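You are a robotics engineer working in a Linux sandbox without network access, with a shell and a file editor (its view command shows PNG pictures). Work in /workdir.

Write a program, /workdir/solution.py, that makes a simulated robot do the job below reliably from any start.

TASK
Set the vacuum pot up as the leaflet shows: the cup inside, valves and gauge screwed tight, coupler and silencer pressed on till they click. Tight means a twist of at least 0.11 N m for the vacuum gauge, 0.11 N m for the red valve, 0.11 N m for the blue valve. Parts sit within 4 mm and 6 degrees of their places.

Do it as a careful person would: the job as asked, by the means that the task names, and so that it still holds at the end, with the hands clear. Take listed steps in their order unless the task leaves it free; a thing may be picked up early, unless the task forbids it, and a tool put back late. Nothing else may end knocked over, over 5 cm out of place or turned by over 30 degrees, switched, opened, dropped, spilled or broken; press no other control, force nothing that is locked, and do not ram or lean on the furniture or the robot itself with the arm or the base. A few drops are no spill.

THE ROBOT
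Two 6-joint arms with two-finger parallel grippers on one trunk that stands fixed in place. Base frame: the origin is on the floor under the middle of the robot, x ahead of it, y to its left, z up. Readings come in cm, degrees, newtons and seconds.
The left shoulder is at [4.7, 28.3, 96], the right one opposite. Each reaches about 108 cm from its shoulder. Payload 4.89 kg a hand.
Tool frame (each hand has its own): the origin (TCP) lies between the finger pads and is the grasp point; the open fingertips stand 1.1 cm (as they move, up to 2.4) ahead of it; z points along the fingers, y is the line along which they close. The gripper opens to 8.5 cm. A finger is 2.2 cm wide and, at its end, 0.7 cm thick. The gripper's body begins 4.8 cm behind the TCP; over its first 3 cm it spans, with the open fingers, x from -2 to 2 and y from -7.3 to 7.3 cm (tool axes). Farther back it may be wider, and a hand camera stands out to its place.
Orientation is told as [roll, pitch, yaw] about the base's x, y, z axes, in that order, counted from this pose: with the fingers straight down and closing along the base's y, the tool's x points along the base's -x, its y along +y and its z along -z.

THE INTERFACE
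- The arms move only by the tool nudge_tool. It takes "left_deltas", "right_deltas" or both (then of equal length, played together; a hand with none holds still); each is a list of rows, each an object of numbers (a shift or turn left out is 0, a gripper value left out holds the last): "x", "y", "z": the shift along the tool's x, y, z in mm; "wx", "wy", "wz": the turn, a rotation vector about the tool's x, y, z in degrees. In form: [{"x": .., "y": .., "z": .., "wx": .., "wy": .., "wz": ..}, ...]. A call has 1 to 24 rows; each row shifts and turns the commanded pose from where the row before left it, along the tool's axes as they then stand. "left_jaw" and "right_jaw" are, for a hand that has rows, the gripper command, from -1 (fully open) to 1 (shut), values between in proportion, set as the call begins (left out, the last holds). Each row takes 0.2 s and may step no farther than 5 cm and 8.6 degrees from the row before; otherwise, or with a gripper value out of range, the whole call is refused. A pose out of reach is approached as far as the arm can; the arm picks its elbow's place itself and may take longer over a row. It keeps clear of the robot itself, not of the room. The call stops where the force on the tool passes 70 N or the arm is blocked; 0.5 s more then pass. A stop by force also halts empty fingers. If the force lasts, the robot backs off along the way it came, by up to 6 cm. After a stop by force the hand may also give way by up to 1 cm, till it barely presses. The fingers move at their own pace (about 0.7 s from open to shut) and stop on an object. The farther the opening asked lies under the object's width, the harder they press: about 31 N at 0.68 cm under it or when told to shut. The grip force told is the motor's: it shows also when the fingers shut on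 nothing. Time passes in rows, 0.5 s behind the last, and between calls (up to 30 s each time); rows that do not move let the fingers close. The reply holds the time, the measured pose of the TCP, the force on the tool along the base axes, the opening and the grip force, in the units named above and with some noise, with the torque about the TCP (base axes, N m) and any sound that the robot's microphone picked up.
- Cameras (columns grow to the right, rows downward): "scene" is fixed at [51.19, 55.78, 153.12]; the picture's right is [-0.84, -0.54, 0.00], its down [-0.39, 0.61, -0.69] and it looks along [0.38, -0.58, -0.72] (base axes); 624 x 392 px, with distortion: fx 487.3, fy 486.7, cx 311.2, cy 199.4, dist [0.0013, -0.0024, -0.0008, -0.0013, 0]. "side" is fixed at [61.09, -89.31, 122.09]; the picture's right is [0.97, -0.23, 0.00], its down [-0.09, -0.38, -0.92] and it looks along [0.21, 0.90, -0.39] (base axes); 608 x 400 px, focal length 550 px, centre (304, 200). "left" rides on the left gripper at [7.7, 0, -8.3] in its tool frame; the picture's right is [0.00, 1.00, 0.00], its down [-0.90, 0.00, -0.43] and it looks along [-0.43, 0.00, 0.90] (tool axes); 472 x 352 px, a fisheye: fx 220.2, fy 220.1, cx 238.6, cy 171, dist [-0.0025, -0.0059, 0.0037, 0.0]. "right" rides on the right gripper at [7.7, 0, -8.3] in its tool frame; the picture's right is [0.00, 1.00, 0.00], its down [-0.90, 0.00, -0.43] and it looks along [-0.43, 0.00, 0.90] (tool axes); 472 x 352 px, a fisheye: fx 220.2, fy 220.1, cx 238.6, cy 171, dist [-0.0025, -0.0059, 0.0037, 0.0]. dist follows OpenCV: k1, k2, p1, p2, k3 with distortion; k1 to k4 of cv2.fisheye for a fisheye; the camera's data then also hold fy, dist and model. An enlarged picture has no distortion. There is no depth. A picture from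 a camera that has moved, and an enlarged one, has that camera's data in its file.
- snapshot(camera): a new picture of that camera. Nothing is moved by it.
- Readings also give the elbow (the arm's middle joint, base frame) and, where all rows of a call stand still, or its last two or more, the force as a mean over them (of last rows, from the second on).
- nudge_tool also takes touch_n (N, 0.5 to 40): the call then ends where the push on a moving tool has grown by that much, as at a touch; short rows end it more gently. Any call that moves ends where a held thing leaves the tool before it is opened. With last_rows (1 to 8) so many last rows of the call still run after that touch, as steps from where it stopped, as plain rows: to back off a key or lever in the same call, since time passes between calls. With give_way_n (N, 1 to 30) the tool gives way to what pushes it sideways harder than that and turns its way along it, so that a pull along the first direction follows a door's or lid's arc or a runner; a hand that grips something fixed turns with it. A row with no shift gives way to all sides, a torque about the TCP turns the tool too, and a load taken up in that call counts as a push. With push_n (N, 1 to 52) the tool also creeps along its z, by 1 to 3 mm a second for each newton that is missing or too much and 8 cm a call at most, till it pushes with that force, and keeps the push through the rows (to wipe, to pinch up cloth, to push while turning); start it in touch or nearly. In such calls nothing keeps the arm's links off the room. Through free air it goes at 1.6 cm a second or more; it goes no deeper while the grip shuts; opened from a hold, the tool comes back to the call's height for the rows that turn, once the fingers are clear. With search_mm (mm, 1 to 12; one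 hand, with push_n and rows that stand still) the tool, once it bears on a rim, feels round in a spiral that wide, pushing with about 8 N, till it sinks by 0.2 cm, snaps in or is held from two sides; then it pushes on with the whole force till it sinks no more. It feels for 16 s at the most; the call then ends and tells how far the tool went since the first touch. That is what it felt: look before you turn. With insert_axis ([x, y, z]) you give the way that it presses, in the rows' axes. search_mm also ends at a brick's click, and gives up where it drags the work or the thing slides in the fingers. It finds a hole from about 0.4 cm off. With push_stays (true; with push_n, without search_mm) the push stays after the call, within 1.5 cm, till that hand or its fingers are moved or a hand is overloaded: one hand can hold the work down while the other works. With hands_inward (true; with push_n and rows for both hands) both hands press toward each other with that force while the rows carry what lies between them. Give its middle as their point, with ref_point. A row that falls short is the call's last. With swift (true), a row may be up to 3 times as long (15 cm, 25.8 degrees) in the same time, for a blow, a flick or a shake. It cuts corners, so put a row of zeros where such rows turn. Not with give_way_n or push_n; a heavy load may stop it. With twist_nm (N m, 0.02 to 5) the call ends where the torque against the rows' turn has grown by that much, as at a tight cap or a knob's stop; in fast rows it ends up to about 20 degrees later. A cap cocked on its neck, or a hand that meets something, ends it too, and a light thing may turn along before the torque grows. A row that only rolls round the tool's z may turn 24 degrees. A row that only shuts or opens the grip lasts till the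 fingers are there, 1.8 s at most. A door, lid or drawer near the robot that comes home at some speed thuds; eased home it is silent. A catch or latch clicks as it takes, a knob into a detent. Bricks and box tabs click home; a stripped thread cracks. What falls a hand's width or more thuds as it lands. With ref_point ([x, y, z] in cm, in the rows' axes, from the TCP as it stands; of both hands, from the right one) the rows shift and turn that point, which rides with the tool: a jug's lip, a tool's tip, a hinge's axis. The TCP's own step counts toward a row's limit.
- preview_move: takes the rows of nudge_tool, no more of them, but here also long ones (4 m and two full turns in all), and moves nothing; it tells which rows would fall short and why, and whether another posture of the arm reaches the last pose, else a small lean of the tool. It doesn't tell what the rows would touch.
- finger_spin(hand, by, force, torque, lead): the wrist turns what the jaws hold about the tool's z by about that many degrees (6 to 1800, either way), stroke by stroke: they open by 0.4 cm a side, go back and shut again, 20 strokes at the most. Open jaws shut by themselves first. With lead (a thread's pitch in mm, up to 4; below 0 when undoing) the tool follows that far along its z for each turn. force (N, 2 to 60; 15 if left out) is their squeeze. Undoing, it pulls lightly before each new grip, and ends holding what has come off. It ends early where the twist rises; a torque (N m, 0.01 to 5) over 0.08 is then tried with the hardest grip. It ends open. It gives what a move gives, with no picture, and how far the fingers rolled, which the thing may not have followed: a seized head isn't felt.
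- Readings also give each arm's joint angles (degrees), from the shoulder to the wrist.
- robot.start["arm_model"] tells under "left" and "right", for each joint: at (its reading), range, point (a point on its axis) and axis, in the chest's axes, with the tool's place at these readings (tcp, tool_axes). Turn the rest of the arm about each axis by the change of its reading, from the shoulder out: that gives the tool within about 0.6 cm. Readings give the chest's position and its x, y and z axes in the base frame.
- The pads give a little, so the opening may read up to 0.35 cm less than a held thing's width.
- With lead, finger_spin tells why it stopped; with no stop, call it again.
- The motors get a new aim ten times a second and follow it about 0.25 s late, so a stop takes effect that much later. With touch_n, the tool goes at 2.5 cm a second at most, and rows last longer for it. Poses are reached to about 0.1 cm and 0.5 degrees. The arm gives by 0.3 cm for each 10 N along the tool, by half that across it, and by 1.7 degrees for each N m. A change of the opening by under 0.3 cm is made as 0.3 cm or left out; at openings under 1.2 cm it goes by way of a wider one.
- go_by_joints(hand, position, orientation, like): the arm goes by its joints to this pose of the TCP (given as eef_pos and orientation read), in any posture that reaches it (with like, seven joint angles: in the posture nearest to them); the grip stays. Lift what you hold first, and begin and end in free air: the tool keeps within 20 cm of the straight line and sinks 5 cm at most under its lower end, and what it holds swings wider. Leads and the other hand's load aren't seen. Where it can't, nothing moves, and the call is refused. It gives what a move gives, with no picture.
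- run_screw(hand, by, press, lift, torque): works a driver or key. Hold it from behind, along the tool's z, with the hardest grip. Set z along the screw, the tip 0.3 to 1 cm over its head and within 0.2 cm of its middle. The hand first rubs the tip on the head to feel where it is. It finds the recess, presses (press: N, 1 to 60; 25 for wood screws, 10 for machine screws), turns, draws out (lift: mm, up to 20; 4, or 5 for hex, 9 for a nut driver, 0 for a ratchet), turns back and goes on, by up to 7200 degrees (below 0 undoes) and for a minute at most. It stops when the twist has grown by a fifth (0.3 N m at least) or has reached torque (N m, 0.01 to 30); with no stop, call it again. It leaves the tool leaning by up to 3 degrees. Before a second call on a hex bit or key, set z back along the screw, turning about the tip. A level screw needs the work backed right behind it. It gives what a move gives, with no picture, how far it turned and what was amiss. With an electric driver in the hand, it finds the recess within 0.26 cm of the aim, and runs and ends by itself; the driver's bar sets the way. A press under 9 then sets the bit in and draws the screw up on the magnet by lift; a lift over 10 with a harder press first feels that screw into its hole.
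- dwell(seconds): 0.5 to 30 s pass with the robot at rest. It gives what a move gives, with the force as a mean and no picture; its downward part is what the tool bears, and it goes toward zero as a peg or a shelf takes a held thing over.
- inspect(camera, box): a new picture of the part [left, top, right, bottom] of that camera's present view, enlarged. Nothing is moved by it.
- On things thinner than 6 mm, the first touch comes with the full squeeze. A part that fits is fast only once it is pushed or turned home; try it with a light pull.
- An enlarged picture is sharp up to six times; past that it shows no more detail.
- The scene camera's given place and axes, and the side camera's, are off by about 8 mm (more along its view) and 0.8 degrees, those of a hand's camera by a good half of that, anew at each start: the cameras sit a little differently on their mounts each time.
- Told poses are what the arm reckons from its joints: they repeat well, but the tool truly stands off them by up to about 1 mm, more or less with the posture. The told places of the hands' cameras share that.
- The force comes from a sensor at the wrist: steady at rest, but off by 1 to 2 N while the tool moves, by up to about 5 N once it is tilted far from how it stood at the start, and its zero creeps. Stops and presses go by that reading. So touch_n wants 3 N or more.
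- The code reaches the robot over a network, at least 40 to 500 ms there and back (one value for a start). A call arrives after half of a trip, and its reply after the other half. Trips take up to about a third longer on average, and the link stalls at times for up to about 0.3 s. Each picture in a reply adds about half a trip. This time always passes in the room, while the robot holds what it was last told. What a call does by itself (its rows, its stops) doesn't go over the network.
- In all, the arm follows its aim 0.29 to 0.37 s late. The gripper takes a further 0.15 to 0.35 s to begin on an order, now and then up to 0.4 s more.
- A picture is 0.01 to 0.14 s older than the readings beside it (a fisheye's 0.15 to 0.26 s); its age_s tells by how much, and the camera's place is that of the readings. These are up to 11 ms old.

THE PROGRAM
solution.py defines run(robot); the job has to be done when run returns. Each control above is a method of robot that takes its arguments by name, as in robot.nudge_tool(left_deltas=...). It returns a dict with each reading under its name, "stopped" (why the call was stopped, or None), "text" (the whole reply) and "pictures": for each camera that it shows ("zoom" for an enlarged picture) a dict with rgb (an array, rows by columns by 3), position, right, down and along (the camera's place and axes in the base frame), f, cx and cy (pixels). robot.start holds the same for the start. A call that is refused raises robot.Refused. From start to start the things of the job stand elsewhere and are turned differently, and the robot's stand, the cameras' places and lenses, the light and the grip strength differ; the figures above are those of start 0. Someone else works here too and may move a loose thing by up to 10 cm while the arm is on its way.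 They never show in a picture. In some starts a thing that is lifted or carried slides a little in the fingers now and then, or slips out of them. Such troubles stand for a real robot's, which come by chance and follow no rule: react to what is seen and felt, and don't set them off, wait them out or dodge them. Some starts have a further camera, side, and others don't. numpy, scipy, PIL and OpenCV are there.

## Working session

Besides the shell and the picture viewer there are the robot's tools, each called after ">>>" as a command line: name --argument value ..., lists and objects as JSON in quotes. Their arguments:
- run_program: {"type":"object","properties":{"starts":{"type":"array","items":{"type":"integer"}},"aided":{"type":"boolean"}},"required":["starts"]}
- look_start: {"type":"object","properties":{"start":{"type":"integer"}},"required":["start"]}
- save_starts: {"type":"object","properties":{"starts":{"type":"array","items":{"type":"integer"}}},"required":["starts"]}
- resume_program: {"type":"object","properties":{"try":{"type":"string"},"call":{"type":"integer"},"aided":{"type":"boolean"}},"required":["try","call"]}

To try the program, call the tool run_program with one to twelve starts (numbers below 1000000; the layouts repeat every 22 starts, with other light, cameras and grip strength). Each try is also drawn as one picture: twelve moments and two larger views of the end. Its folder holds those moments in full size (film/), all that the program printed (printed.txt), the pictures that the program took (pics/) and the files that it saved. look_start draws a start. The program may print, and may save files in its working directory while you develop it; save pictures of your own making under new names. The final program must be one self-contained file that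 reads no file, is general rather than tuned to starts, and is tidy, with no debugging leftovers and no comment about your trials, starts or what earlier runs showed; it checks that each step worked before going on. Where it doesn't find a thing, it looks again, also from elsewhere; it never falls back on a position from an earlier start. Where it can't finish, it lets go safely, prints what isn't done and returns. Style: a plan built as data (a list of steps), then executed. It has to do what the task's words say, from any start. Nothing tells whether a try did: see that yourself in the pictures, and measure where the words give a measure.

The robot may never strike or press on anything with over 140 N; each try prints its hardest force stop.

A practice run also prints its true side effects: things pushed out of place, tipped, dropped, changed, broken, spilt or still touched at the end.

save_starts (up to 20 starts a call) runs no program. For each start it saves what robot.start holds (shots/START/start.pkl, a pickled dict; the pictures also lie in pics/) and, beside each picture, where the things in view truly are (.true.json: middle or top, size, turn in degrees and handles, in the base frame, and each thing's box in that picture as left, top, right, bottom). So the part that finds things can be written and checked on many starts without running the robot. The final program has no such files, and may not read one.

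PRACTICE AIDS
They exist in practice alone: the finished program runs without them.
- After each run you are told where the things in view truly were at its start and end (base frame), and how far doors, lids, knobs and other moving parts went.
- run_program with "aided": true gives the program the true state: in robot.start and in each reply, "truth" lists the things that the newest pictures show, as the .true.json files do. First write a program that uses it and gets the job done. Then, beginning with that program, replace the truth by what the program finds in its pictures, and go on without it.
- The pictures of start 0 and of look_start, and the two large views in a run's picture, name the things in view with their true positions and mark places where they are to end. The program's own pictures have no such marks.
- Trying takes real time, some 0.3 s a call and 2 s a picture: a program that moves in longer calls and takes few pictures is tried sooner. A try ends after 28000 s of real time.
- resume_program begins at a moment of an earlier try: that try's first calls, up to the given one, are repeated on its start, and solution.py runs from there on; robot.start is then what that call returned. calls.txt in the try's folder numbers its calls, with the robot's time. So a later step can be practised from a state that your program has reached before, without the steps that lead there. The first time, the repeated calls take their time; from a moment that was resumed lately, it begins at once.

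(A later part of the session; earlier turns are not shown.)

```bash
cd /workdir; cat src/i_steps.py
```

```text
# ---------------------------------------------------------------- the steps of the job

TIGHT_NM = 0.2
TURNING_GRIPS = {  # the width gripped, the opening that clears all round, the fingertips' level
    "gauge": (5.0, 6.2, 3.5), "red valve": (2.1, 4.3, 2.6), "blue valve": (2.1, 4.3, 2.6)}
PRESS_FORCES = (16, 26, 34, 44)


def look_round(worker, _):
    """Sets up the cameras, feels the table's height and finds the things."""
    pads = [outline for arm in worker.arms for outline in worker.get_ready(arm)]
    views = worker.overview()
    worker.scene.table.height = worker.touch_table(views)
    worker.scene.update(views)
    worker.adjust_mounts(views, pads)


def check_seated(worker, arm, name):
    """Looks whether a part sits on its seat, and books it as mounted or loose."""
    scene, base = worker.scene, SEATS[name].on
    if name not in scene.mounted:
        scene.mounted.append(name)
    for _ in range(2):
        pose = worker.examine(arm, name, *([] if base == "pot" else [base]))
        if pose and scene.seated(name, pose):
            scene.poses[name] = pose.at_height(scene.level(name))
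            return True
    scene.mounted.remove(name)
    scene.home.discard(name)
    if pose:
        scene.poses[name] = pose
    else:
        del scene.poses[name]
    return False


def slide_pot(worker, movable, lack):
    """Slides the closed pot over the table to a better place, with the movable parts first taken out of its way."""
    scene = worker.scene
    for _ in range(6):
        slide = plan_slide(scene, worker.arms, movable, lack)
        if not slide.blocked:
            break
        if not worker.make_room(slide.blocked[0], slide.swept, slide.arm):
            movable.remove(slide.blocked[0])
    worker.locate(slide.arm, "lid")
    slide = plan_slide(scene, [slide.arm], [], lack)
    arm, hold = slide.arm, slide.hold
    tool = scene.poses[hold.name] @ hold.tool
    worker.travel(arm, tool.shifted(-BACK_OFF * tool.axis), hold.opening)
    worker.confirm(arm, "lid")
    if worker.feel(arm, tool, 5, pace=0.35) or abs(arm.grip(0) - hold.width) > 0.4:
        arm.grip(hold.opening)
        raise Trouble(f"the fingers did not get hold of the {hold.name}")
    scene.home.discard(hold.name)
    stuck = worker.feel(arm, tool.shifted(slide.shift + 0.2 * unit(slide.shift)), 20, pace=0.5)
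    slack = max(0.2, 2.2 * (arm.pose.p[2] - tool.p[2])) if stuck else 0.2
    arm.go(arm.aim.shifted(-slack * unit(slide.shift)).at_height(tool.p[2]), step=0.3, rest=2)
    scene.put("lid", scene.poses["lid"].shifted(flat(arm.pose.p - tool.p)))
    arm.grip(hold.opening)
    worker.back_off(arm)
    worker.locate(arm, "lid")
    if not scene.seated("lid", scene.poses["lid"]) and not check_seated(worker, arm, "lid"):
        raise Trouble("the lid has left its seat")
    return slide


def draw_near(worker, _):
    """Brings the closed pot to where an arm can work straight down on the studs."""
    def lack(arm, shift):
        slack = stud_slack(worker.scene, arm, shift)
        return 0.3 * max(0, 3 - slack) if slack > STUD_SLACK + 0.6 else math.inf

    def near():
        return max(stud_slack(worker.scene, arm) for arm in worker.arms) > STUD_SLACK

    if not near():
        slide_pot(worker, worker.scene.loose, lack)
    if not near():
        raise Trouble("the pot did not come near enough")


def fetch_out(worker, name):
    """Sets aside a part that lies behind or against the closed pot, with the pot slid away for that time.
    Tells whether this was the case."""
    def lack(_, shift):
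        away = np.linalg.norm(flat(lane - scene.poses["pot"].p - shift), axis=1).min()
        return 0.4 * max(0, 20 - away) if away > 15.5 else math.inf

    scene = worker.scene
    place = scene.poses[name](SHAPES[name].middle)
    taker = worker.nearest(place)
    lane = np.linspace(place, place - 14 * taker.outward(place), 8)
    if "lid" not in scene.mounted or lack(taker, 0) < math.inf:
        return False
    slide = slide_pot(worker, [other for other in scene.loose if other != name], lack)
    worker.make_room(name, np.vstack([slide.swept, lane]), taker)
    draw_near(worker, name)
    return True


def prepare(worker, name):
    """Plans how to take a part to its seat, from close looks at both; makes room where that is needed."""
    def plan(arms):
        candidates = holds(name, scene.poses[name], GRIPS[name].leans)
        return plan_transfer(scene, arms, candidates, lambda arm: list(seat_targets(scene, arm, name)), worker.whim)

    scene = worker.scene
    for _ in range(3):
        transfer = plan(worker.arms)
        arm = transfer.arm if transfer else worker.nearest(scene.poses[name].p)
        worker.locate(arm, SEATS[name].on)
        worker.locate(arm, name)
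        transfer = plan([arm]) or plan([other for other in worker.arms if other is not arm])
        if transfer:
            return transfer
        shun, taker = scene.poses[name](SHAPES[name].hull), worker.nearest(scene.seat(name))
        if not worker.make_room(name, shun, taker) and not fetch_out(worker, name):
            break
    raise Trouble(f"no hold was found for the {name}")


def seat(worker, name):
    """Takes a part to its seat."""
    scene = worker.scene
    if name in scene.mounted:
        return
    worker.find(SEATS[name].on, "board")
    place = scene.seat(name)
    pose = scene.poses.setdefault(name, Pose(place))
    if span(pose.p, place) < 0.8 and check_seated(worker, worker.nearest(place), name):
        return
    worker.find(name)
    transfer = prepare(worker, name)
    worker.pick(transfer)
    worker.link.take_click()
    if not any(worker.insert(transfer.arm, transfer.target) for _ in range(3)):
        raise Trouble(f"the {name} does not go onto its seat")
    worker.release(transfer.arm)
    if not check_seated(worker, transfer.arm, name):
        raise Trouble(f"the {name} does not sit right")


def stroke(arm, end, opening):
    """Turns a gripped fitting to a pose, or in small steps once it resists. Lets go, and gives the twist reached."""
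    idle = arm.twist
    if arm.go(end, twist_nm=0.05)["stopped"]:
        for _ in range(16):
            arm.play([arm.aim @ Pose(np.zeros(3), turn(3 * UP))] * 3)
            if arm.twist - idle > TIGHT_NM + 0.03 or arm.roll(arm.aim) > ROLL_LIMIT:
                break
    loaded = arm.twist
    arm.grip(opening)
    return loaded - arm.twist


def tighten(worker, name):
    """Screws a fitting down by half turns, with the pads always clear of a valve's lever, until the twist is there."""
    def start():
        roll = arm.roll(Pose(point, axes(-UP, lever))) % 180 - 180 if SHAPES[name].keyed else -90
        return arm.with_roll(point, -UP, np.clip(roll, 3 - ROLL_LIMIT, ROLL_LIMIT - 183))

    scene = worker.scene
    if name in scene.home:
        return
    pose, (width, opening, level) = scene.poses[name], TURNING_GRIPS[name]
    point = flat(pose(SHAPES[name].middle)) + UP * (pose.p[2] + level + tip_depth(width))
    arm, lever = worker.nearest(point), pose.R[:, 0]
    worker.travel(arm, within_reach(arm, start().shifted(BACK_OFF * UP)), opening)
    if worker.feel(arm, start(), 5, pace=0.35):
        raise Trouble(f"the fingers met something on their way round the {name}")
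    for _ in range(12):
        worker.move(arm, start())
        excess = arm.grip(0) - width
        if SHAPES[name].keyed and 0.45 < excess < 1.0:
            arm.grip(opening)
            lever = turn(70 * UP) @ lever
            continue
        if abs(excess) > 0.7:
            break
        before = arm.pose
        twist = stroke(arm, arm.with_roll(before.p - 0.08 * UP, -UP, arm.roll(before) + 180), opening)
        lever = arm.pose.R @ before.R.T @ lever
        if twist > TIGHT_NM - 0.03:
            scene.home.add(name)
            break
    arm.grip(opening)
    worker.back_off(arm)
    if not check_seated(worker, arm, name) or name not in scene.home:
        raise Trouble(f"the {name} did not get tight")


def press(worker, name):
    """Presses a part down on its nipple with the shut fingers until it clicks."""
    scene = worker.scene
    if name in scene.home:
        return
    point = scene.poses[name].p + UP * (SHAPES[name].height + tip_depth(0))
    options = [(strain(arm, tool, 1.0) + tilt + 2 * max(0, 1 - room(scene, arm, tool, 0, [name])), arm, tool)
               for arm, tilt, spin in product(worker.arms, (0, 2, 4), range(-90, 91, 15))
               for tool in [arm.leaning(point, tilt) @ Pose(np.zeros(3), turn(UP * spin))]]
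    cost, arm, tool = min(options, key=lambda option: option[0])
    if cost == math.inf:
        raise Trouble(f"the {name} is out of reach")
    worker.travel(arm, within_reach(arm, tool.shifted(2 * UP)), 0.0)
    worker.move(arm, tool.shifted(0.8 * UP))
    for force in PRESS_FORCES if worker.feel(arm, tool.shifted(-0.9 * UP), 3, pace=0.1) else ():
        arm.play([arm.aim] * 3, push_n=force)
        if worker.link.take_click():
            scene.home.add(name)
            break
    worker.move(arm, within_reach(arm, arm.aim.shifted(2.5 * UP)), step=1.0)
    if not check_seated(worker, arm, name) or name not in scene.home:
        raise Trouble(f"the {name} did not click on")


@dataclass(frozen=True)
class Step:
    """Steps of the same panel of the leaflet may be taken in any order."""
    panel: float
    part: str
    actions: tuple
    goal: str


PLAN = [
    Step(1, "pot", (look_round,), "the table looked over"),
    Step(2, "cup", (seat,), "the cup in the pot"),
    Step(3, "gasket", (seat,), "the gasket on the rim"),
    Step(4, "lid", (seat,), "the lid in the gasket"),
    Step(4.5, "pot", (draw_near,), "the pot within reach"),
    Step(5, "blue valve", (draw_near, seat, tighten), "the blue valve tight on the blue stud"),
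    Step(5, "red valve", (draw_near, seat, tighten), "the red valve tight on the red stud"),
    Step(5, "gauge", (draw_near, seat, tighten), "the gauge tight on the black stud"),
    Step(6, "silencer", (draw_near, seat, press), "the silencer clicked onto the blue valve"),
    Step(6, "coupler", (draw_near, seat, press), "the coupler clicked onto the red valve"),
]
ATTEMPTS = 6


def open_steps(worker, finished):
    """The steps that are not done, or that have come undone."""
    scene = worker.scene
    return [step for step in PLAN if step not in finished or step.part not in scene.mounted
            or step.part in STUDS and step.part not in scene.home]


def next_step(worker, steps, failures):
    """Of the first open panel: the step that failed least, and of those the one with the farthest seat."""
    def rank(step):
        away = min(span(arm.base, worker.scene.seat(step.part)) for arm in worker.arms)
        return failures[step], step.part == "gauge", -away

    panel = [step for step in steps if step.panel == steps[0].panel]
    return min(panel, key=rank) if len(panel) > 1 else panel[0]


def run(robot):
    worker, finished, failures = Worker(robot), set(), Counter()
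    troubled = False
    while (steps := open_steps(worker, finished)) and max(failures.values(), default=0) < ATTEMPTS:
        step = next_step(worker, steps, failures)
        finished.discard(step)
        worker.setbacks = failures[step]
        try:
            if troubled:
                worker.recover()
            for action in step.actions:
                action(worker, step.part)
            finished.add(step)
            troubled = False
            print(f"Done: {step.goal}.")
        except (Trouble, robot.Refused) as trouble:
            failures[step] += 1
            troubled = True
            print(f"Trouble with {step.goal}: {trouble}.")
    try:
        worker.let_go()
        worker.park()
    except (Trouble, robot.Refused) as trouble:
        print(f"The arms could not be parked: {trouble}.")
    for step in open_steps(worker, finished):
        print(f"NOT DONE: {step.goal}.")
```

```bash
cd /workdir; cat src/g_plan.py
```

```text
# ---------------------------------------------------------------- planning holds and ways

@dataclass(frozen=True)
class Grip:
    """How a part is pinched. band: the stretch of its axis that the pads may bear on. levels: where on
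    that axis the fingertips aim. leans: angles between fingers and axis. offsets: how far beside the
    axis the pinch is. bulge: points that stick out of the round. squeeze: the opening asked."""
    width: float
    band: tuple
    levels: tuple
    leans: tuple = (0, 20, 35, 45, 55, 65, 75, 85)
    bites: tuple = (0.0, 0.15, 0.3, 0.45, 0.6, 0.8)
    offsets: tuple = (0.0,)
    bulge: tuple = ()
    squeeze: float = 0.0
    pace: float = 3.0


VALVE_GRIP = Grip(2.2, (0.3, 4.2), (1.4, 2.0, 2.6),
                  bulge=tuple(product([1.66], (-0.45, 0.45), np.linspace(0.9, 3.8, 9))))
GRIPS = {
    "cup": Grip(5.72, (3.5, 6.0), (4.3, 4.9, 5.3), (0, 10, 17, 24), (0.3,), squeeze=5.33, pace=2.0),
    "gasket": Grip(1.7, (0.1, 1.8), (0.4, 0.6, 0.8), (0, 12, 22, 32), (0.2,), offsets=(-7.83, 7.83)),
    "lid": Grip(2.4, (1.4, 3.4), (1.9, 2.2, 2.5), (0, 12, 24, 35), (0.3,)),
    "gauge": Grip(5.0, (3.6, 5.4), (3.6, 4.1, 4.6), bites=(0.3, 0.8)),
    "red valve": VALVE_GRIP,
    "blue valve": VALVE_GRIP,
    "silencer": Grip(1.75, (0.0, 1.35), (0.2, 0.5, 0.8, 1.0, 1.2)),
    "coupler": Grip(2.02, (0.1, 2.3), (0.4, 0.8, 1.2, 1.5)),
}
STEM_GRIPS = {"gauge": Grip(1.8, (0.0, 1.2), (0.3, 0.6, 0.9), bites=(0.3, 0.6, 0.8)),
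              "coupler": Grip(0.8, (3.0, 4.5), (3.6, 4.0), bites=(0.4, 0.7))}
BACK_OFF = 4.0
STUD_SLACK = 1.1


@dataclass
class Hold:
    """tool: the hand's pose in the part's frame. chord: how much of the part's axis the pads cover.
    bulge: how much of the width comes from what sticks out, signed along the tool's y."""
    name: str
    tool: Pose
    width: float
    chord: float
    bulge: float = 0.0
    opening: float = 0.0


@dataclass
class Transfer:
    arm: Arm
    hold: Hold
    target: Pose
    cost: float


@lru_cache
def hand_points(opening):
    """Points on the hand in the tool frame, and how much room each of them needs."""
    groups = []
    for piece, (spacing, need) in zip(fingers(opening).pieces, np.repeat([(0.35, 0), (0.7, 0.05), (1.2, 0.2)], 2, 0)):
        points = [face[0] for face in piece.skin(lambda _: 0.25 / spacing ** 2)]
        groups.append((FINGER_FRAME(np.vstack(points + [edge[0] for edge in piece.edges(spacing=spacing)])), need))
    for piece in HAND_BODY.pieces:
        groups.append((np.vstack([face[0] for face in piece.skin(lambda _: 0.25)] + [piece.hull]), 0.5))
    return joined([(points, np.full(len(points), need)) for points, need in groups])


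def room(scene, arm, tool, opening, without=(), load=None):
    """How much room is to spare round the hand, and round what it holds (cm)."""
    points, needs = hand_points(round(opening, 1))
    points = np.vstack([tool(points), arm.bulk(tool)])
    if load:
        points = np.vstack([points, (tool @ load.tool.inverse())(SHAPES[load.name].hull)])
    needs = np.r_[needs, np.full(len(points) - len(needs), 0.3)]
    beside = np.minimum(gap(points, scene.solids(*without)), scene.table.clutter_gap(points))
    above = points[:, 2] - scene.table.height
    return min((beside - needs).min(), 4 * ((above - needs).min() - 0.12))


def between_pads(points, margin):
    """Of points given in the tool's axes from the fingertips: those that the pads cover."""
    return points[(np.abs(points[:, 0]) < PAD_HALF + margin) & (points[:, 2] < margin)]


def holds(name, pose, leans, grips=GRIPS):
    """The ways to pinch a part from above."""
    grip = grips[name]
    around = pose.R.T @ axes(pose.axis, UP if abs(pose.axis[2]) < 0.9 else X)
    band, points = np.arange(*grip.band, 0.05)[:, None] * UP, np.reshape(grip.bulge, (-1, 3))
    for lean, azimuth, flip in product(leans, range(0, 360, 15), (1, -1)):
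        radial = around @ heading(azimuth)
        z, y = -UP * math.cos(math.radians(lean)) - radial * math.sin(math.radians(lean)), flip * np.cross(UP, radial)
        if between(pose.R @ z, -UP) > 56 or abs(pose.R[2] @ y) > 0.45 or (lean == 0 and flip < 0):
            continue
        R = np.column_stack([np.cross(y, z), y, z])
        for level, bite, offset in product(grip.levels, grip.bites, grip.offsets):
            tips = Pose(level * UP + offset * y + bite * z, R)
            chord = 0.05 * len(between_pads(tips.local(band), -0.12))
            if chord > 0.6:
                sides = [grip.width / 2, -grip.width / 2, *between_pads(tips.local(points), 0.2)[:, 1]]
                width, bulge = max(sides) - min(sides), max(sides) + min(sides)
                yield Hold(name, tips.shifted(bulge / 2 * y - tip_depth(width) * z), width, chord, bulge)


def end_holds(name, pose):
    """The ways to pinch a lying part end to end, as is needed where it lies close along something."""
    shape, around = SHAPES[name], pose.R.T @ axes(pose.axis, UP)
    for tilt, flip, aside, bite in product(range(-45, 46, 15), (1, -1), (0, -0.5, 0.5), (0.25, 0.5)):
        z, y = -around @ heading(tilt), flip * UP
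        R = np.column_stack([np.cross(y, z), y, z])
        yield Hold(name, Pose(shape.middle + R @ [aside, 0, bite - tip_depth(shape.height)], R), shape.height, bite)


def spare_holds(name, pose):
    """The ways to pinch a part that is only to be put down elsewhere on the table."""
    if pose.axis[2] > 0.7:
        return list(holds(name, pose, (0, 15, 30, 45)))
    sideways = [hold for grips in (GRIPS, STEM_GRIPS) if name in grips
                for hold in holds(name, pose, (30, 45, 60, 75, 90, 105, 115, 126, 135, 150), grips)]
    return [*sideways, *(end_holds(name, pose) if abs(pose.axis[2]) < 0.3 else ())]


def strain(arm, tool, rise):
    """The cost of taking a pose, rising and backing off from it; endless where the arm can't."""
    slack = min(arm.slack(tool), arm.slack(tool.shifted(rise * UP)), arm.reach(tool.shifted(-BACK_OFF * tool.axis)) + 1)
    if slack < 0.8:
        return math.inf
    return 0.15 * max(0, 4 - slack) + between(tool.axis, -UP) / 200 + abs(arm.roll(tool)) / 500


def approach_room(scene, arm, tool, opening, without=()):
    spare = GAP_CAP
    for back in (0, 1.2, 2.5, BACK_OFF):
        spare = min(spare, room(scene, arm, tool.shifted(-back * tool.axis), opening, without))
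        if spare < 0:
            break
    return spare


def pick_cost(scene, arm, hold):
    """Chooses the hold's opening, and tells what the lack of room costs."""
    tool, costs = scene.poses[hold.name] @ hold.tool, []
    if room(scene, arm, tool, hold.width, [hold.name]) < 0:
        return math.inf
    for side in (0.6, 0.35):
        spare = approach_room(scene, arm, tool, hold.width + 2 * side)
        costs.append((3 * max(0, 0.5 - spare) if spare > 0.05 else math.inf, hold.width + 2 * side))
        if spare >= 0.35:
            break
    cost, hold.opening = min(costs)
    return cost


def best_target(scene, arm, hold, targets):
    """Of (pose, cost) pairs for the held part: the one that is best to put it down at, and its whole cost."""
    options = [(cost + strain(arm, target @ hold.tool, SEATS[hold.name].hover), target) for target, cost in targets]
    best = (math.inf, None)
    for cost, target in sorted(options, key=lambda option: option[0])[:30]:
        if cost >= best[0]:
            break
        tool = target @ hold.tool
        spare = min(approach_room(scene, arm, tool, hold.opening, [hold.name]),
                    *(room(scene, arm, tool.shifted(up * UP), hold.width, [hold.name]) for up in (0, 2.5)))
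        if spare > 0.05:
            best = min(best, (cost + 2 * max(0, 0.7 - spare), target), key=lambda option: option[0])
    return best


def plan_transfer(scene, arms, candidates, targets, whim):
    """The best arm, hold and target for taking a part to one of targets(arm); None if there is none.

    whim() is added to the cost of each of the candidate holds, so that another try can differ from one that failed."""
    options = [(0.6 * max(0, 1.8 - hold.chord) + strain(arm, scene.poses[hold.name] @ hold.tool, 2.5) + whim(),
                arm, replace(hold)) for hold in candidates for arm in arms]
    places, found = {arm: targets(arm) for arm in arms}, []
    for cost, arm, hold in sorted(options, key=lambda option: option[0]):
        best = min([transfer.cost for transfer in found], default=math.inf)
        if cost >= best or len(found) >= 30:
            break
        cost += pick_cost(scene, arm, hold)
        if cost < best:
            placing, target = best_target(scene, arm, hold, places[arm])
            if target:
                found.append(Transfer(arm, hold, target, cost + placing))
    return min(found, key=lambda transfer: transfer.cost, default=None)


def seat_targets(scene, arm, name):
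    """The part on its seat, turned every way. A lid is best with its blue stud toward the arm: no stud is then
    far away, and the level hand that brings the silencer has room."""
    seat, now = scene.seat(name), scene.poses[name]
    for spin in range(-180, 180, 15):
        target = Pose(seat, axes(UP, turn(UP * spin) @ now.R[:, 0] if now.axis[2] > 0.7 else heading(spin)))
        cost = abs(spin) / 300 if now.axis[2] > 0.7 else 0.0
        if name == "lid":
            cost += between(target.R @ STUDS["blue valve"], -arm.outward(seat) - X) / 60
        if name != "cup" or abs(spin) <= 75:
            yield target, cost


def spare_targets(scene, name, shun, taker):
    """The part at rest on free spots of the table, away from the points shun, handy for the arm that takes it next."""
    shape, now, table = SHAPES[name], scene.poses[name], scene.table
    rest = min(LOOKS[name].rests, key=lambda rest: abs(rest[0] - min(between(now.axis, UP), 100)))
    spots = table.points[::4, ::4].reshape(-1, 3)
    taken = np.vstack([shun] + [pose(solid.spots) for solid, pose in scene.solids(name)]
                      + [pose(solid.hull) for solid, pose in scene.solids(name)])
    free = np.minimum(cKDTree(taken[:, :2]).query(spots[:, :2])[0], table.at(table.to_clutter, spots) - 4)
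    free = np.minimum(free, table.at(table.to_edge, spots) - 1) - shape.radius
    reach = np.linalg.norm(flat(spots - taker.base), axis=1)
    costs = (0.3 * np.maximum(0, 5 - free) + 0.15 * np.maximum(0, reach - 84)
             + 0.02 * np.linalg.norm(flat(spots - now.p), axis=1))
    for k in [k for k in np.argsort(costs) if free[k] > 1][:18:2]:
        for spin in range(-180, 180, 30):
            axis = attitude(rest, bearing(taker.base - spots[k]) + spin)[:, 2]
            R = turn(UP * (bearing(axis) - bearing(now.axis) if rest[0] else spin)) @ now.R
            R = turn(unit(np.cross(R[:, 2], axis)) * between(R[:, 2], axis)) @ R
            yield Pose(rested(shape, R, shape.middle, spots[k]), R), costs[k] + abs(spin) / 200


def within_reach(arm, pose):
    for _ in range(30):
        if arm.reach(pose) > 1.0:
            break
        pose = pose.shifted(-0.7 * arm.outward(pose.p))
    return pose


def ways(arm, start, goal):
    """The stops of ways between two poses: straight, then ever higher, then by way of an easy pose."""
    yield [goal]
    for easy, rise in chain(product([False], (0, 1, 2, 3, 4.5, 6, 9, 12, 15, 18, 21, 24)), product([True], (0, 6, 12))):
        first, last = (end.at_height(max(start.p[2], goal.p[2]) + rise) for end in (start, goal))
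        yield [within_reach(arm, corner) for corner in (first, *[arm.leaning(last.p, 20)] * easy, last)] + [goal]


def best_way(scene, arm, start, goal, load, count=None, least=0.0):
    """The stops of the first way that keeps all margins, or else of the best that is short of them by no more than
    least; None if there is no such way."""
    def spare(pose):
        return room(scene, arm, pose, arm.opening, [load.name] if load else (), load)

    def excess(pose):
        return spare(pose) - min(margin, wanted + 0.25 * min(span(pose.p, start.p), span(pose.p, goal.p)))

    margin = 1.1 if load else 1.5
    wanted, best = min(margin, 0.8 * spare(start), 0.8 * spare(goal)), None
    for stops in islice(ways(arm, start, goal), count):
        poses = arm.route(stops, start, step=1.5, swing=6)
        passed = list(takewhile(lambda left: left >= least, map(excess, poses)))
        if len(passed) < len(poses):
            continue
        if min(map(arm.slack, poses)) >= min(0.3, arm.slack(start) - 0.2, arm.slack(goal) - 0.2):
            best, least = stops, min(passed) + 0.01
            if least > 0:
                break
    return best


def porches(scene, arm, start, goal, load):
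    """Low poses that are better for a load to climb from than start: near the goal, far from the table's edge."""
    table, pot = scene.table, scene.poses["pot"].at_height(arm.aim.p[2]).p
    aligned = max((turn(UP * spin) @ start.R for spin in range(0, 360, 10)), key=lambda R: np.vdot(R, goal.R))
    spots = np.vstack([start.p, pot + 16 * circle(16), pot + 21 * circle(16), arm.aim.p + 14 * circle(12)])
    costs = (0.7 * np.linalg.norm(spots - start.p, axis=1) + 1.5 * np.linalg.norm(spots - goal.p, axis=1)
             + (1 if SHAPES[load.name].radius > 4 else 4) * np.maximum(0, 19 - table.at(table.to_edge, spots)))
    for k, R in product([k for k in np.argsort(costs) if costs[k] <= costs[0]], (aligned, start.R)):
        for porch in (Pose(spots[k] + rise * UP, R) for rise in (0, 2.5)):
            if arm.slack(porch.shifted(6 * UP)) > 1 and room(scene, arm, porch, arm.opening, [load.name], load) > 1.5:
                yield porch
                break


def low_way(scene, arm, goal, load):
    """The stops of a way on which a load stays low over the table till it is beside the pot; or None."""
    low, best = [arm.aim], None
    for _ in range(2):
        for porch in islice(porches(scene, arm, low[-1], goal, load), 30):
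            hop = best_way(scene, arm, low[-1], porch, load, 4)
            climb = hop and best_way(scene, arm, (hop[:-1] or hop)[-1], goal, load, 7)
            if climb:
                low, best = low + hop, low[1:] + (hop[:-1] or hop) + climb
                break
        else:
            break
    return best


def plan_way(scene, arm, goal, load=None):
    """The stops of the lowest clear way to a pose."""
    stops = low_way(scene, arm, goal, load) if load and goal.p[2] > arm.aim.p[2] + 5 else None
    stops = stops or best_way(scene, arm, arm.aim, goal, load, least=-0.8)
    if not stops:
        raise Trouble("there is no clear way for the arm")
    return stops


def plan_looks(scene, arm, name, variant=0):
    """Two tool poses from which the hand's camera sees a thing well, and from different sides; or none."""
    shape, pose = SHAPES[name], scene.poses[name]
    middle, options = pose(shape.middle), []
    distance = 21 if shape.radius < 5 else 28
    spots = pose(shape.spots + 0.05 * shape.normals)[::6]
    for swing, dip in product(range(-100 + 12 * (variant % 2), 101, 25), (76, 63, 50, 37)):
        ahead = heading(bearing(middle - arm.base) + swing)
        along = ahead * math.cos(math.radians(dip)) - UP * math.sin(math.radians(dip))
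        tool = Pose(middle - distance * along, axes(along, np.cross(UP, ahead))) @ CAMERA.inverse()
        if arm.slack(tool) > 1 and room(scene, arm, tool, FULL_OPENING) > 1.5:
            seen = in_sight(spots, middle - distance * along, scene.solids(name)).mean()
            options.append((seen - abs(swing) / 700 - abs(dip - 58 + 12 * (variant // 2)) / 200, along, tool))
    pairs = [(a[0] + b[0] - abs(between(a[1], b[1]) - 45) / 60, a[2], b[2]) for a, b in combinations(options, 2)]
    tools = max(pairs, key=lambda pair: pair[0], default=())[1:]
    return sorted(tools, key=lambda tool: np.linalg.norm(tool.p - arm.aim.p))


def stud_slack(scene, arm, shift=0):
    """The least reach left for upright work above the studs, with the pot shifted."""
    return min(arm.reach(arm.leaning(scene.poses["lid"](stud) + shift + 14 * UP, 0)) for stud in STUDS.values())


@dataclass
class Slide:
    """track: the points that the pot's middle passes. blocked: the loose parts that lie in the way."""
    arm: Arm
    track: np.ndarray
    blocked: list
    cost: float
    hold: Hold = None

    @property
    def shift(self):
        return self.track[-1] - self.track[0]

    @property
    def swept(self):
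        return np.vstack([point + 8 * circle(12) for point in self.track])


def handles(scene):
    """The holds by which the closed pot may be slid: on its knob, or on the gauge once that is tight."""
    names = ["lid"] + ["gauge"] * ("gauge" in scene.home)
    return [hold for name in names for hold in holds(name, scene.poses[name], (0, 12, 24, 35, 45))]


def with_handle(scene, slide, candidates):
    """The slide with its best hold. The pads go ahead of and behind the handle, so that the pot can't tip."""
    options = []
    for hold in candidates:
        tool = scene.poses[hold.name] @ hold.tool
        askew = min(between(tool.R[:, 1], sign * slide.shift) for sign in (1, -1))
        if askew < 40:
            cost = max(strain(slide.arm, tool.shifted(part * slide.shift), 2.5) for part in (0, 1))
            cost += 0.6 * abs(np.cross(scene.poses[hold.name].p - slide.track[0], unit(slide.shift))[2])
            options.append((cost + max(0, 1.9 - hold.chord) + max(0, askew - 15) / 25, replace(hold)))
    options = [(cost + pick_cost(scene, slide.arm, hold), hold)
               for cost, hold in sorted(options, key=lambda option: option[0])[:8] if cost < math.inf]
    cost, hold = min(options, key=lambda option: option[0], default=(math.inf, None))
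    return replace(slide, cost=slide.cost + cost, hold=hold)


def plan_slide(scene, arms, movable, lack):
    """The best way to slide the pot. lack(arm, shift): what is amiss where it ends; endless where that won't do."""
    table, start = scene.table, scene.poses["pot"].p
    outlines = {name: cKDTree(scene.poses[name](np.vstack([SHAPES[name].hull, SHAPES[name].spots]))[:, :2])
                for name in scene.loose + ["board"] if name in scene.poses}
    slides = []
    for shift, arm in product(([x, y, 0] for x in range(-24, 7, 1) for y in range(-36, 37, 2)), arms):
        end, amiss = start + shift, lack(arm, shift)
        if amiss == math.inf or table.at(table.to_edge, end) < 9:
            continue
        track = np.linspace(start, end, 25)
        gaps = {name: outline.query(track[:, :2])[0] - 7.4 for name, outline in outlines.items()}
        gaps["clutter"] = table.at(table.to_clutter, track) - 9
        blocked = [name for name, along in gaps.items() if along.min() < min(0.9, along[0] - 0.05)]
        if set(blocked) <= set(movable):
            crowding = sum(max(0, 5 - gaps[name][-1]) + max(0, 16 - span(end, scene.poses[name](7 * UP)))
                           for name in scene.loose if name not in blocked)
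            cost = (amiss + 0.04 * np.linalg.norm(shift) + 0.12 * crowding + 2.5 * len(blocked)
                    + 0.2 * max(0, 19 - table.at(table.to_edge, end)))
            slides.append(Slide(arm, track, blocked, cost))
    candidates = [hold for hold in handles(scene)
                  if room(scene, arms[0], scene.poses[hold.name] @ hold.tool, hold.width + 0.7) > 0.05]
    options = (with_handle(scene, slide, candidates) for slide in sorted(slides, key=lambda slide: slide.cost)[:400])
    options = list(islice((slide for slide in options if slide.cost < math.inf), 20))
    if not options:
        raise Trouble("there is no free place to slide the pot to")
    return min(options, key=lambda slide: slide.cost)
```

```bash
cd /workdir; cat src/f_find.py
```

```text
# ---------------------------------------------------------------- finding things on the table

UPRIGHT = (0, 0)
VALVES = ("red valve", "blue valve")
VALVE_RESTS = ((90, 71), (90, -71), (90, 180), UPRIGHT)


@dataclass(frozen=True)
class Looks:
    """rests: the (tilt, spin) in which a thing comes to rest. anchor: a height on its axis with the
    colours seen there. sure, clear: the worth from which a sighting is believed, and not bettered."""
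    rests: tuple
    anchor: tuple = ()
    sure: float = 1.0
    clear: float = 1.35
    headings: range = range(0, 360, 15)

    @property
    def anchor_point(self):
        return UP * (self.anchor[0] if self.anchor else 0)


LOOKS = {
    "pot": Looks((UPRIGHT,), sure=1.4, clear=1.6),
    "gasket": Looks((UPRIGHT,)),
    "lid": Looks((UPRIGHT,), (3.0, "black"), sure=0.95, headings=range(0, 360, 8)),
    "board": Looks((UPRIGHT,), (0.9, "wood"), sure=1.2, clear=1.6, headings=range(-140, -39, 4)),
    "cup": Looks((UPRIGHT,), sure=1.2, clear=1.5),
    "gauge": Looks((UPRIGHT, (68, 0), (90, 0), (180, 0)), (4.6, "white", "black")),
    "red valve": Looks(VALVE_RESTS, (2.2, "red"), sure=0.8, clear=1.25),
    "blue valve": Looks(VALVE_RESTS, (2.2, "blue"), sure=0.8, clear=1.25),
    "silencer": Looks(((98, 0), UPRIGHT), (1.4, "brass", "bronze"), clear=1.45),
    "coupler": Looks(((90, 0), UPRIGHT), (1.3, "steel"), sure=0.9, clear=1.6),
}
RESTING = (0.5, 0.5, 0.08, 0.7, 0.7, 8)
ANYHOW = (0.45, 0.45, 0.45, 12, 12, 10)
STEADY = (0.2, 0.2, 0.12, 2, 2, 3)
IN_HAND = np.array([0.4, 0.04, 0.4, 1, 3, 1])


def attitude(rest, bearing_):
    return turn(UP * bearing_) @ turn(Y * rest[0]) @ turn(UP * rest[1])


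def rested(shape, turns, anchor, over):
    """Places for the turned shape with its anchor above the points over, and its lowest point at their height."""
    places = over - turns @ anchor
    places[..., 2] = over[..., 2] - (turns[..., 2, :] @ shape.hull.T).min(-1)
    return places


def covered(view, solids, above):
    """The part of a view that shows the fingers or those pieces of the solids that rise above a height."""
    mask = np.zeros(view.size[::-1], np.uint8)
    for shape, pose in solids + [view.fingers]:
        for piece in shape.pieces:
            corners = pose(piece.hull)
            if corners[:, 2].max() > above:
                pixels = np.clip(view.project(corners), -9999, 9999).astype(np.int32)
                cv2.fillConvexPoly(mask, cv2.convexHull(pixels), 1)
    return cv2.dilate(mask, np.ones((5, 5), np.uint8))


def uncovered(views, solids, above):
    masks = {view: covered(view, solids, above) for view in views}
    return lambda view, pixels, every=1: sample(masks[view], pixels) == 0


class Table:
    """The table top on a grid: where it is, where it is bare, and where other things stand on it.
    fringe: the foot of big things, such as the leaflet, whose drawings may pass for parts."""
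    CELL, CORNER, FARTHEST, CLUTTER_HEIGHT = 0.5, np.array([35.0, -70.0]), 109.0, 15.0

    def __init__(self, height, views, solids):
        self.height = height
        cells = np.moveaxis(np.mgrid[:180, :280], 0, -1) * self.CELL + self.CORNER
        self.points = np.dstack([cells, np.full(cells.shape[:2], height)])
        usable = uncovered(views, solids, height)
        seen, known, green = np.zeros((3, *cells.shape[:2]), bool)
        hidden = []
        for view in views:
            pixels = view.project(self.points)
            shown = view.shows(pixels) & usable(view, pixels)
            bare = likeness(sample(view.tints, pixels), *COLOURS["table"]) > 0.4
            seen |= shown
            known |= view.shows(pixels) & ~shown
            green |= shown & bare
            hidden.append(shown & ~bare)
        self.green = self.solid(green, 3)
        top = np.zeros(green.shape, np.uint8)
        if self.green.any():
            cv2.fillConvexPoly(top, cv2.convexHull(cv2.findNonZero(self.green.astype(np.uint8))), 1)
        past_edge = np.maximum.accumulate(self.green)
        unknown = ~seen & ~known & past_edge.any(1)[:, None]
        clutter = self.solid(past_edge & ~self.green & seen | unknown, 9)
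        self.to_edge, self.to_clutter, self.bare = map(self.depth, (top, ~clutter, self.green))
        backdrop = cells[..., 0] > self.FARTHEST
        for region in hidden:
            backdrop |= self.solid(past_edge & (region | ~self.green & (seen | ~known)), 17)
        self.out_of_bounds = (top == 0) | backdrop & (self.bare == 0) & np.roll(backdrop, 4, 0)
        self.fringe = backdrop | np.roll(backdrop, -8, 0)

    @staticmethod
    def solid(region, size):
        return cv2.morphologyEx(region.astype(np.uint8), cv2.MORPH_OPEN, np.ones((size, size), np.uint8)) > 0

    def depth(self, region):
        return cv2.distanceTransform(region.astype(np.uint8), cv2.DIST_L2, 5) * self.CELL

    def at(self, grid, points):
        cells = np.clip((points[..., :2] - self.CORNER) / self.CELL + 0.5, 0, np.array(grid.shape) - 1).astype(int)
        return grid[cells[..., 0], cells[..., 1]]

    def openness(self, points, radius):
        """The share of bare table on a ring round each point."""
        return self.at(self.green, points[:, None] + radius * circle(16)).mean(1)

    def clutter_gap(self, points):
        return np.maximum(self.at(self.to_clutter, points) - 0.5, points[..., 2] - self.height - self.CLUTTER_HEIGHT)


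def anchor_match(looks, points, views, usable):
    """How well the colours at these points suit the thing's anchor."""
    total, seen = np.zeros((2, len(points)))
    for view in views:
        pixels = view.project(points[:, None])
        shown, tints = (view.shows(pixels) & usable(view, pixels))[:, 0], sample(view.tints, pixels)[:, 0]
        total += shown * np.max([likeness(tints, *COLOURS[colour]) for colour in looks.anchor[1:]], 0)
        seen += shown
    return total / (seen + 0.2)


def outline_match(shape, turns, places, views):
    """For a batch of poses that are all tilted alike: how well their outline from above lies on edges."""
    eye = shape.middle + 40 * turns[0, 2]
    points, tangents = shape.edges(eye)
    seen = in_sight(points, eye, [(shape, Pose(np.zeros(3)))])
    turns = np.swapaxes(turns, 1, 2)
    points, tangents = points[seen] @ turns + places[:, None], tangents[seen] @ turns
    total, shown = np.zeros((2, len(places)))
    for view in views:
        pixels, across = view.normals(points, tangents)
        total += view.edge_score(pixels, across, 6 if shape.radius > 5 else 3)
        shown += view.shows(pixels).mean(1)
    return total / np.maximum(shown, 0.6)


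def lying(name, grounds, odds):
    """For each rest of a thing, on the points grounds: its turns, its places, the axes to turn it about, the odds."""
    shape, looks = SHAPES[name], LOOKS[name]
    for rest in looks.rests:
        R = attitude(rest, 0)
        pivots = np.tile(UP, (len(grounds), 1)) if shape.keyed or rest[0] % 180 else None
        yield np.tile(R, (len(grounds), 1, 1)), rested(shape, R, looks.anchor_point, grounds), pivots, odds


def leaning(name, pot, solids):
    """The same for a gasket or lid that lies aslant on the pot, or leans against it."""
    shape, ups = SHAPES[name], np.arange(0, 12, 0.2)
    steps = np.arange(0, 30, 0.1)
    inside = gap(pot.p + steps[:, None, None] * X + ups[:, None] * UP, solids) < 0.05
    ridge = (inside * ups).max(1)
    underside = np.vstack([r * circle(90) for r in ((7.0, 7.8, 8.6) if name == "gasket" else np.linspace(1, 8, 12))])
    section = []
    for tilt, away in product(range(-60, 75, 4), np.arange(0.5, 18, 0.6)):
        points = underside @ turn(Y * tilt).T
        lifts = np.interp(np.hypot(points[:, 0] + away, points[:, 1]), steps, ridge) - points[:, 2]
        touching = points[lifts > lifts.max() - 0.7, 0]
        if touching.min() < 1 and touching.max() > -1 and abs(tilt) > 3:
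            section.append(Pose([away, 0, lifts.max() - 0.2], turn(Y * tilt)))
    poses = [Pose(pot.p, turn(UP * swing)) @ pose for swing in range(0, 360, 4) for pose in section]
    turns, places = np.array([pose.R for pose in poses]), np.array([pose.p for pose in poses])
    yield turns, places, turns[..., 2] if shape.keyed else None, np.zeros(len(poses))


def proposals(name, views, usable, layouts):
    """The likeliest poses of a thing among those of the layouts."""
    shape, looks = SHAPES[name], LOOKS[name]
    found = []
    for turns, places, pivots, odds in layouts:
        anchors, where = places + turns @ looks.anchor_point, np.arange(len(places))
        if looks.anchor:
            hint = anchor_match(looks, anchors, views, usable)
            where = np.argsort(-hint * (odds + 0.2))[:min(500, max(1, (hint > 0.25).sum()))]
        turns = turns[where]
        if pivots is not None:
            turns = np.concatenate([turn(pivots[where] * spin) @ turns for spin in looks.headings])
            where = np.tile(where, len(looks.headings))
        places = anchors[where] - turns @ looks.anchor_point
        best = np.argsort(-colour_match(shape, turns, places, views, usable, every=4) - 0.4 * odds[where])[:500]
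        turns, places = turns[best], places[best]
        colours = colour_match(shape, turns, places, views, usable)
        scores = colours + 0.4 * odds[where[best]] + outline_match(shape, turns, places, views)
        found += [(scores[k], Pose(places[k], turns[k])) for k in np.flatnonzero(colours > 0.15)]
    chosen = []
    for _, pose in sorted(found, key=lambda pair: -pair[0]):
        if all(span(pose(shape.middle), other(shape.middle)) > 2.5
               or between(pose.axis, other.axis) > 60 for other in chosen):
            chosen.append(pose)
            yield pose


def best_views(views, shape, pose):
    """The views that show the most of a thing."""
    shown = {view: view.shows(view.project(pose(shape.spots))).mean() for view in views}
    ranked = sorted(views, key=lambda view: -shown[view] * view.pixels(1, pose.p))
    return [view for view in ranked if shown[view] > 0.3][:3 if shape.radius < 12 else 5]


@dataclass(frozen=True)
class Seat:
    """A part belongs on another at an offset. From hover cm above, it is lowered till it bears with touch
    newtons; over the last lead cm it is guided. It sinks further when it is driven home."""
    on: str
    offset: np.ndarray
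    hover: float
    lead: float
    touch: float = 4.0
    sink: float = 0.0


SEATS = {
    "cup": Seat("pot", 0.9 * UP, 9.0, 1.2, 3.0),
    "gasket": Seat("pot", 7.8 * UP, 2.5, 0.7),
    "lid": Seat("gasket", 1.1 * UP, 2.5, 0.7, 8.0),
    **{name: Seat("lid", stud + 2.0 * UP, 2.5, 0.65, sink=0.3) for name, stud in STUDS.items()},
    "silencer": Seat("blue valve", 4.3 * UP, 2.9, 1.1, sink=0.1),
    "coupler": Seat("red valve", 4.3 * UP, 2.9, 1.1, sink=0.1),
}
STACK = ("pot", "gasket", "lid")
KIT_RADIUS = 47.0


class Scene:
    """What is known of the table and the things. mounted: the pot and what has been put on it.
    centre: the point that the kit lies round. doubts: the sightings that a close look did not bear out."""

    def __init__(self, table):
        self.table, self.poses, self.mounted, self.home = table, {}, ["pot"], set()
        self.centre, self.doubts = None, []

    @property
    def top(self):
        return [name for name in STACK if name in self.mounted][-1]

    @property
    def loose(self):
        return [name for name in GRIPS if name in self.poses and name not in self.mounted]

    def solids(self, *without):
        return [(SHAPES[name], pose) for name, pose in self.poses.items() if name not in without]

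    def put(self, name, pose):
        """Takes a thing's new pose, evened to its ground if it is close to that, and moves along what goes with it."""
        if between(pose.axis, UP) < 2:
            R, middle = axes(UP, pose.R[:, 0]), SHAPES[name].middle
            pose = Pose(pose(middle) - middle, R)
        dropped = self.dropped(name, pose)
        if abs(dropped.p[2] - pose.p[2]) < 0.3 or pose(SHAPES[name].hull)[:, 2].min() < self.table.height:
            pose = dropped
        if name in self.mounted and name in self.poses:
            old = self.poses[name]
            spin = turn(UP * wrap(bearing(pose.R[:, 0]) - bearing(old.R[:, 0])))
            motion = Pose(flat(pose.p), spin) @ Pose(-flat(old.p))
            for other in self.mounted:
                if name in STACK or other in SEATS and SEATS[other].on == name:
                    self.poses[other] = motion @ self.poses[other]
        self.poses[name] = pose

    def level(self, name):
        """The height at which a part belongs."""
        if name not in SEATS:
            return self.table.height
        seat = SEATS[name]
        return self.level(seat.on) + seat.offset[2] - seat.sink * (name in self.home)

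    def has_seat(self, name):
        return name in SEATS and SEATS[name].on in self.mounted and SEATS[name].on in self.poses

    def seat(self, name):
        """Where a part belongs."""
        return flat(self.poses[SEATS[name].on](flat(SEATS[name].offset))) + UP * self.level(name)

    def seated(self, name, pose):
        off = pose.p - self.seat(name)
        return math.hypot(*off[:2]) < 0.4 and -0.4 < off[2] < 0.45 and between(pose.axis, UP) < 6

    def depth_in_pot(self, name):
        """How far a part reaches down inside the pot."""
        points = self.poses["pot"].local(self.poses[name](SHAPES[name].hull))
        return SHAPES["pot"].height - points[np.hypot(points[:, 0], points[:, 1]) < 6.8, 2].min(initial=math.inf)

    def ground(self, name, points):
        """The points, dropped to the level on which the thing would rest there."""
        if name in self.mounted:
            return flat(points) + UP * self.level(name)
        points = flat(points) + UP * self.table.height
        if name in STACK and "pot" in self.poses:
            top = self.poses[self.top].p
            points[np.linalg.norm(flat(points - top), axis=1) < 8, 2] = top[2] + SHAPES[self.top].height
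        for support, rise in (("board", 0.9), ("lid", 1.2)):
            if support in self.poses and SHAPES[name].radius < 5:
                pose = self.poses[support]
                over = SHAPES[support].gap(pose.local(flat(points) + UP * (pose.p[2] + 0.4))) < 0.4
                points[over, 2] = pose.p[2] + rise
        if self.has_seat(name) and name not in STACK:
            over = np.linalg.norm(flat(points - self.seat(name)), axis=1) < (7 if name == "cup" else 0.6)
            points[over, 2] = self.level(name)
        return points

    def dropped(self, name, pose):
        """The pose, lowered straight down to its ground."""
        shape = SHAPES[name]
        return Pose(rested(shape, pose.R, shape.middle, self.ground(name, pose([shape.middle]))[0]), pose.R)

    def resting(self, name, pose, views):
        """The best fit among the poses near this one in which the thing is at rest."""
        shape = SHAPES[name]
        turns = [attitude(rest, bearing(pose.axis if rest[0] % 180 else pose.R[:, 0])) for rest in LOOKS[name].rests]
        turns += [attitude(UPRIGHT, spin) for spin in range(0, 360, 10) if name in VALVES]
        turns = np.array([R for R in turns if between(R[:, 2], pose.axis) < 35])
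        if not len(turns):
            return Sighting(pose)
        places = rested(shape, turns, shape.middle, self.ground(name, np.tile(pose(shape.middle), (len(turns), 1))))
        k = colour_match(shape, turns, places, views, lambda *_: True).argmax()
        return Fit(shape, Pose(places[k], turns[k]), views, self.solids(name), RESTING).sighting()

    def refit(self, name, pose, views, thorough=False):
        """The thing's pose near a guess: at rest, if that fits about as well as any other way."""
        resting = self.resting(name, pose, views)
        if resting.worth >= LOOKS[name].clear and not thorough:
            return resting
        loose = Fit(SHAPES[name], pose, views, self.solids(name), ANYHOW).sighting()
        return loose if loose.worth > resting.worth + (0.07 if len(views) > 1 else 0.3) else resting

    def with_lever(self, name, seen, views):
        """A valve's sighting, turned to where its lever fits best; that may be hidden behind the body."""
        fits = [Fit(SHAPES[name], seen.pose @ Pose(np.zeros(3), turn(UP * spin)), views, self.solids(name), RESTING)
                for spin in range(0, 360, 24)]
        best = max(fits, key=lambda fit: fit.colour(fit.pose, fit.cues()[0]))
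        return seen if best is fits[0] else max(seen, best.sighting(FINE), key=lambda option: option.worth)

    def guesses(self, name, views, within):
        """Likely poses of a thing: where it was last seen, on the table, on or against the pot, on its seat."""
        shape, table, step = SHAPES[name], self.table, 2 if SHAPES[name].radius > 4 else 1
        allowed = table.to_edge > 0 if shape.radius > 5 else ~table.out_of_bounds
        if self.centre is not None:
            allowed &= np.linalg.norm(flat(table.points - self.centre), axis=2) < KIT_RADIUS
        if name in self.poses:
            yield self.poses[name]
            allowed &= np.linalg.norm(flat(table.points - self.poses[name](shape.middle)), axis=2) < within
        grounds = self.ground(name, table.points[::step, ::step][allowed[::step, ::step]])
        odds = np.maximum(table.openness(grounds, min(shape.radius, 9) + 1.5), 0.5 * (grounds[:, 2] > table.height))
        others = self.solids(name, *(self.mounted if name in self.mounted else ()))
        high = grounds[:, 2] > table.height + 3
        low, fringe = ~high & (odds > 0.15), table.at(table.fringe, grounds) & (shape.radius < 5)
        for layer, count in ((low & ~fringe, 4), (high, 2), (low & fringe, 2)):
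            if layer.any():
                usable = uncovered(views, others, grounds[layer, 2].min() + 1.5)
                yield from islice(proposals(name, views, usable, lying(name, grounds[layer], odds[layer])), count)
        if name in STACK and name not in self.mounted and self.centre is not None:
            layouts = leaning(name, self.poses["pot"], [(SHAPES[each], self.poses[each]) for each in self.mounted])
            yield from islice(proposals(name, views, uncovered(views, [], 0), layouts), 3)
        if within == math.inf and self.has_seat(name):
            yield Pose(self.seat(name))

    def doubt(self, name, pose):
        """What speaks against a sighting: far out, far from the last one, in the fringe, where a close look failed."""
        far_out = 0 if self.centre is None else max(0, span(pose.p, self.centre) - 0.75 * KIT_RADIUS)
        moved = np.clip(span(pose.p, self.poses.get(name, pose).p) - 5, 0, 15)
        failed = sum(other == name and span(pose.p, p) < 2 for other, p in self.doubts)
        fringe = SHAPES[name].radius < 5 and self.table.at(self.table.fringe, pose.p)
        return 0.02 * (far_out + moved) + 0.15 * fringe + 0.3 * failed

    def search(self, name, views, within=math.inf):
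        """The best sighting of a thing. Of two that fit about as well, the one that takes up more room wins."""
        shape, found = SHAPES[name], [(-math.inf, Sighting(None))]
        for guess in self.guesses(name, views, within):
            shown = best_views(views, shape, guess)
            seen = self.refit(name, guess, shown, thorough=within < math.inf) if shown else Sighting(None)
            if seen.outline > 0.5:
                footprint = cv2.contourArea(cv2.convexHull(np.float32(seen.pose(shape.hull)[:, :2])))
                worth = seen.worth - self.doubt(name, seen.pose)
                found.append((worth + 0.3 * math.log(footprint), seen))
                if worth >= LOOKS[name].clear:
                    break
        return max(found, key=lambda pair: pair[0])[1]

    def update(self, views):
        """Finds all that may have moved in a survey's views; a loose thing that isn't seen is forgotten."""
        self.table = Table(self.table.height, views, [])
        earlier = {name: self.poses.pop(name) for name in list(self.poses) if name not in self.mounted}
        for name in LOOKS:
            if name in self.mounted and name != self.top:
                continue
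            if name in ("cup", "gauge"):
                self.table = Table(self.table.height, views, self.solids())
            if name in earlier:
                self.poses[name] = earlier[name]
            seen = self.search(name, views)
            if seen.worth >= LOOKS[name].sure:
                self.put(name, seen.pose)
                if name == "pot" and self.centre is None:
                    self.centre = seen.pose.p - 8 * X
            elif name not in self.mounted:
                self.poses.pop(name, None)
        self.table = Table(self.table.height, views, self.solids())
```

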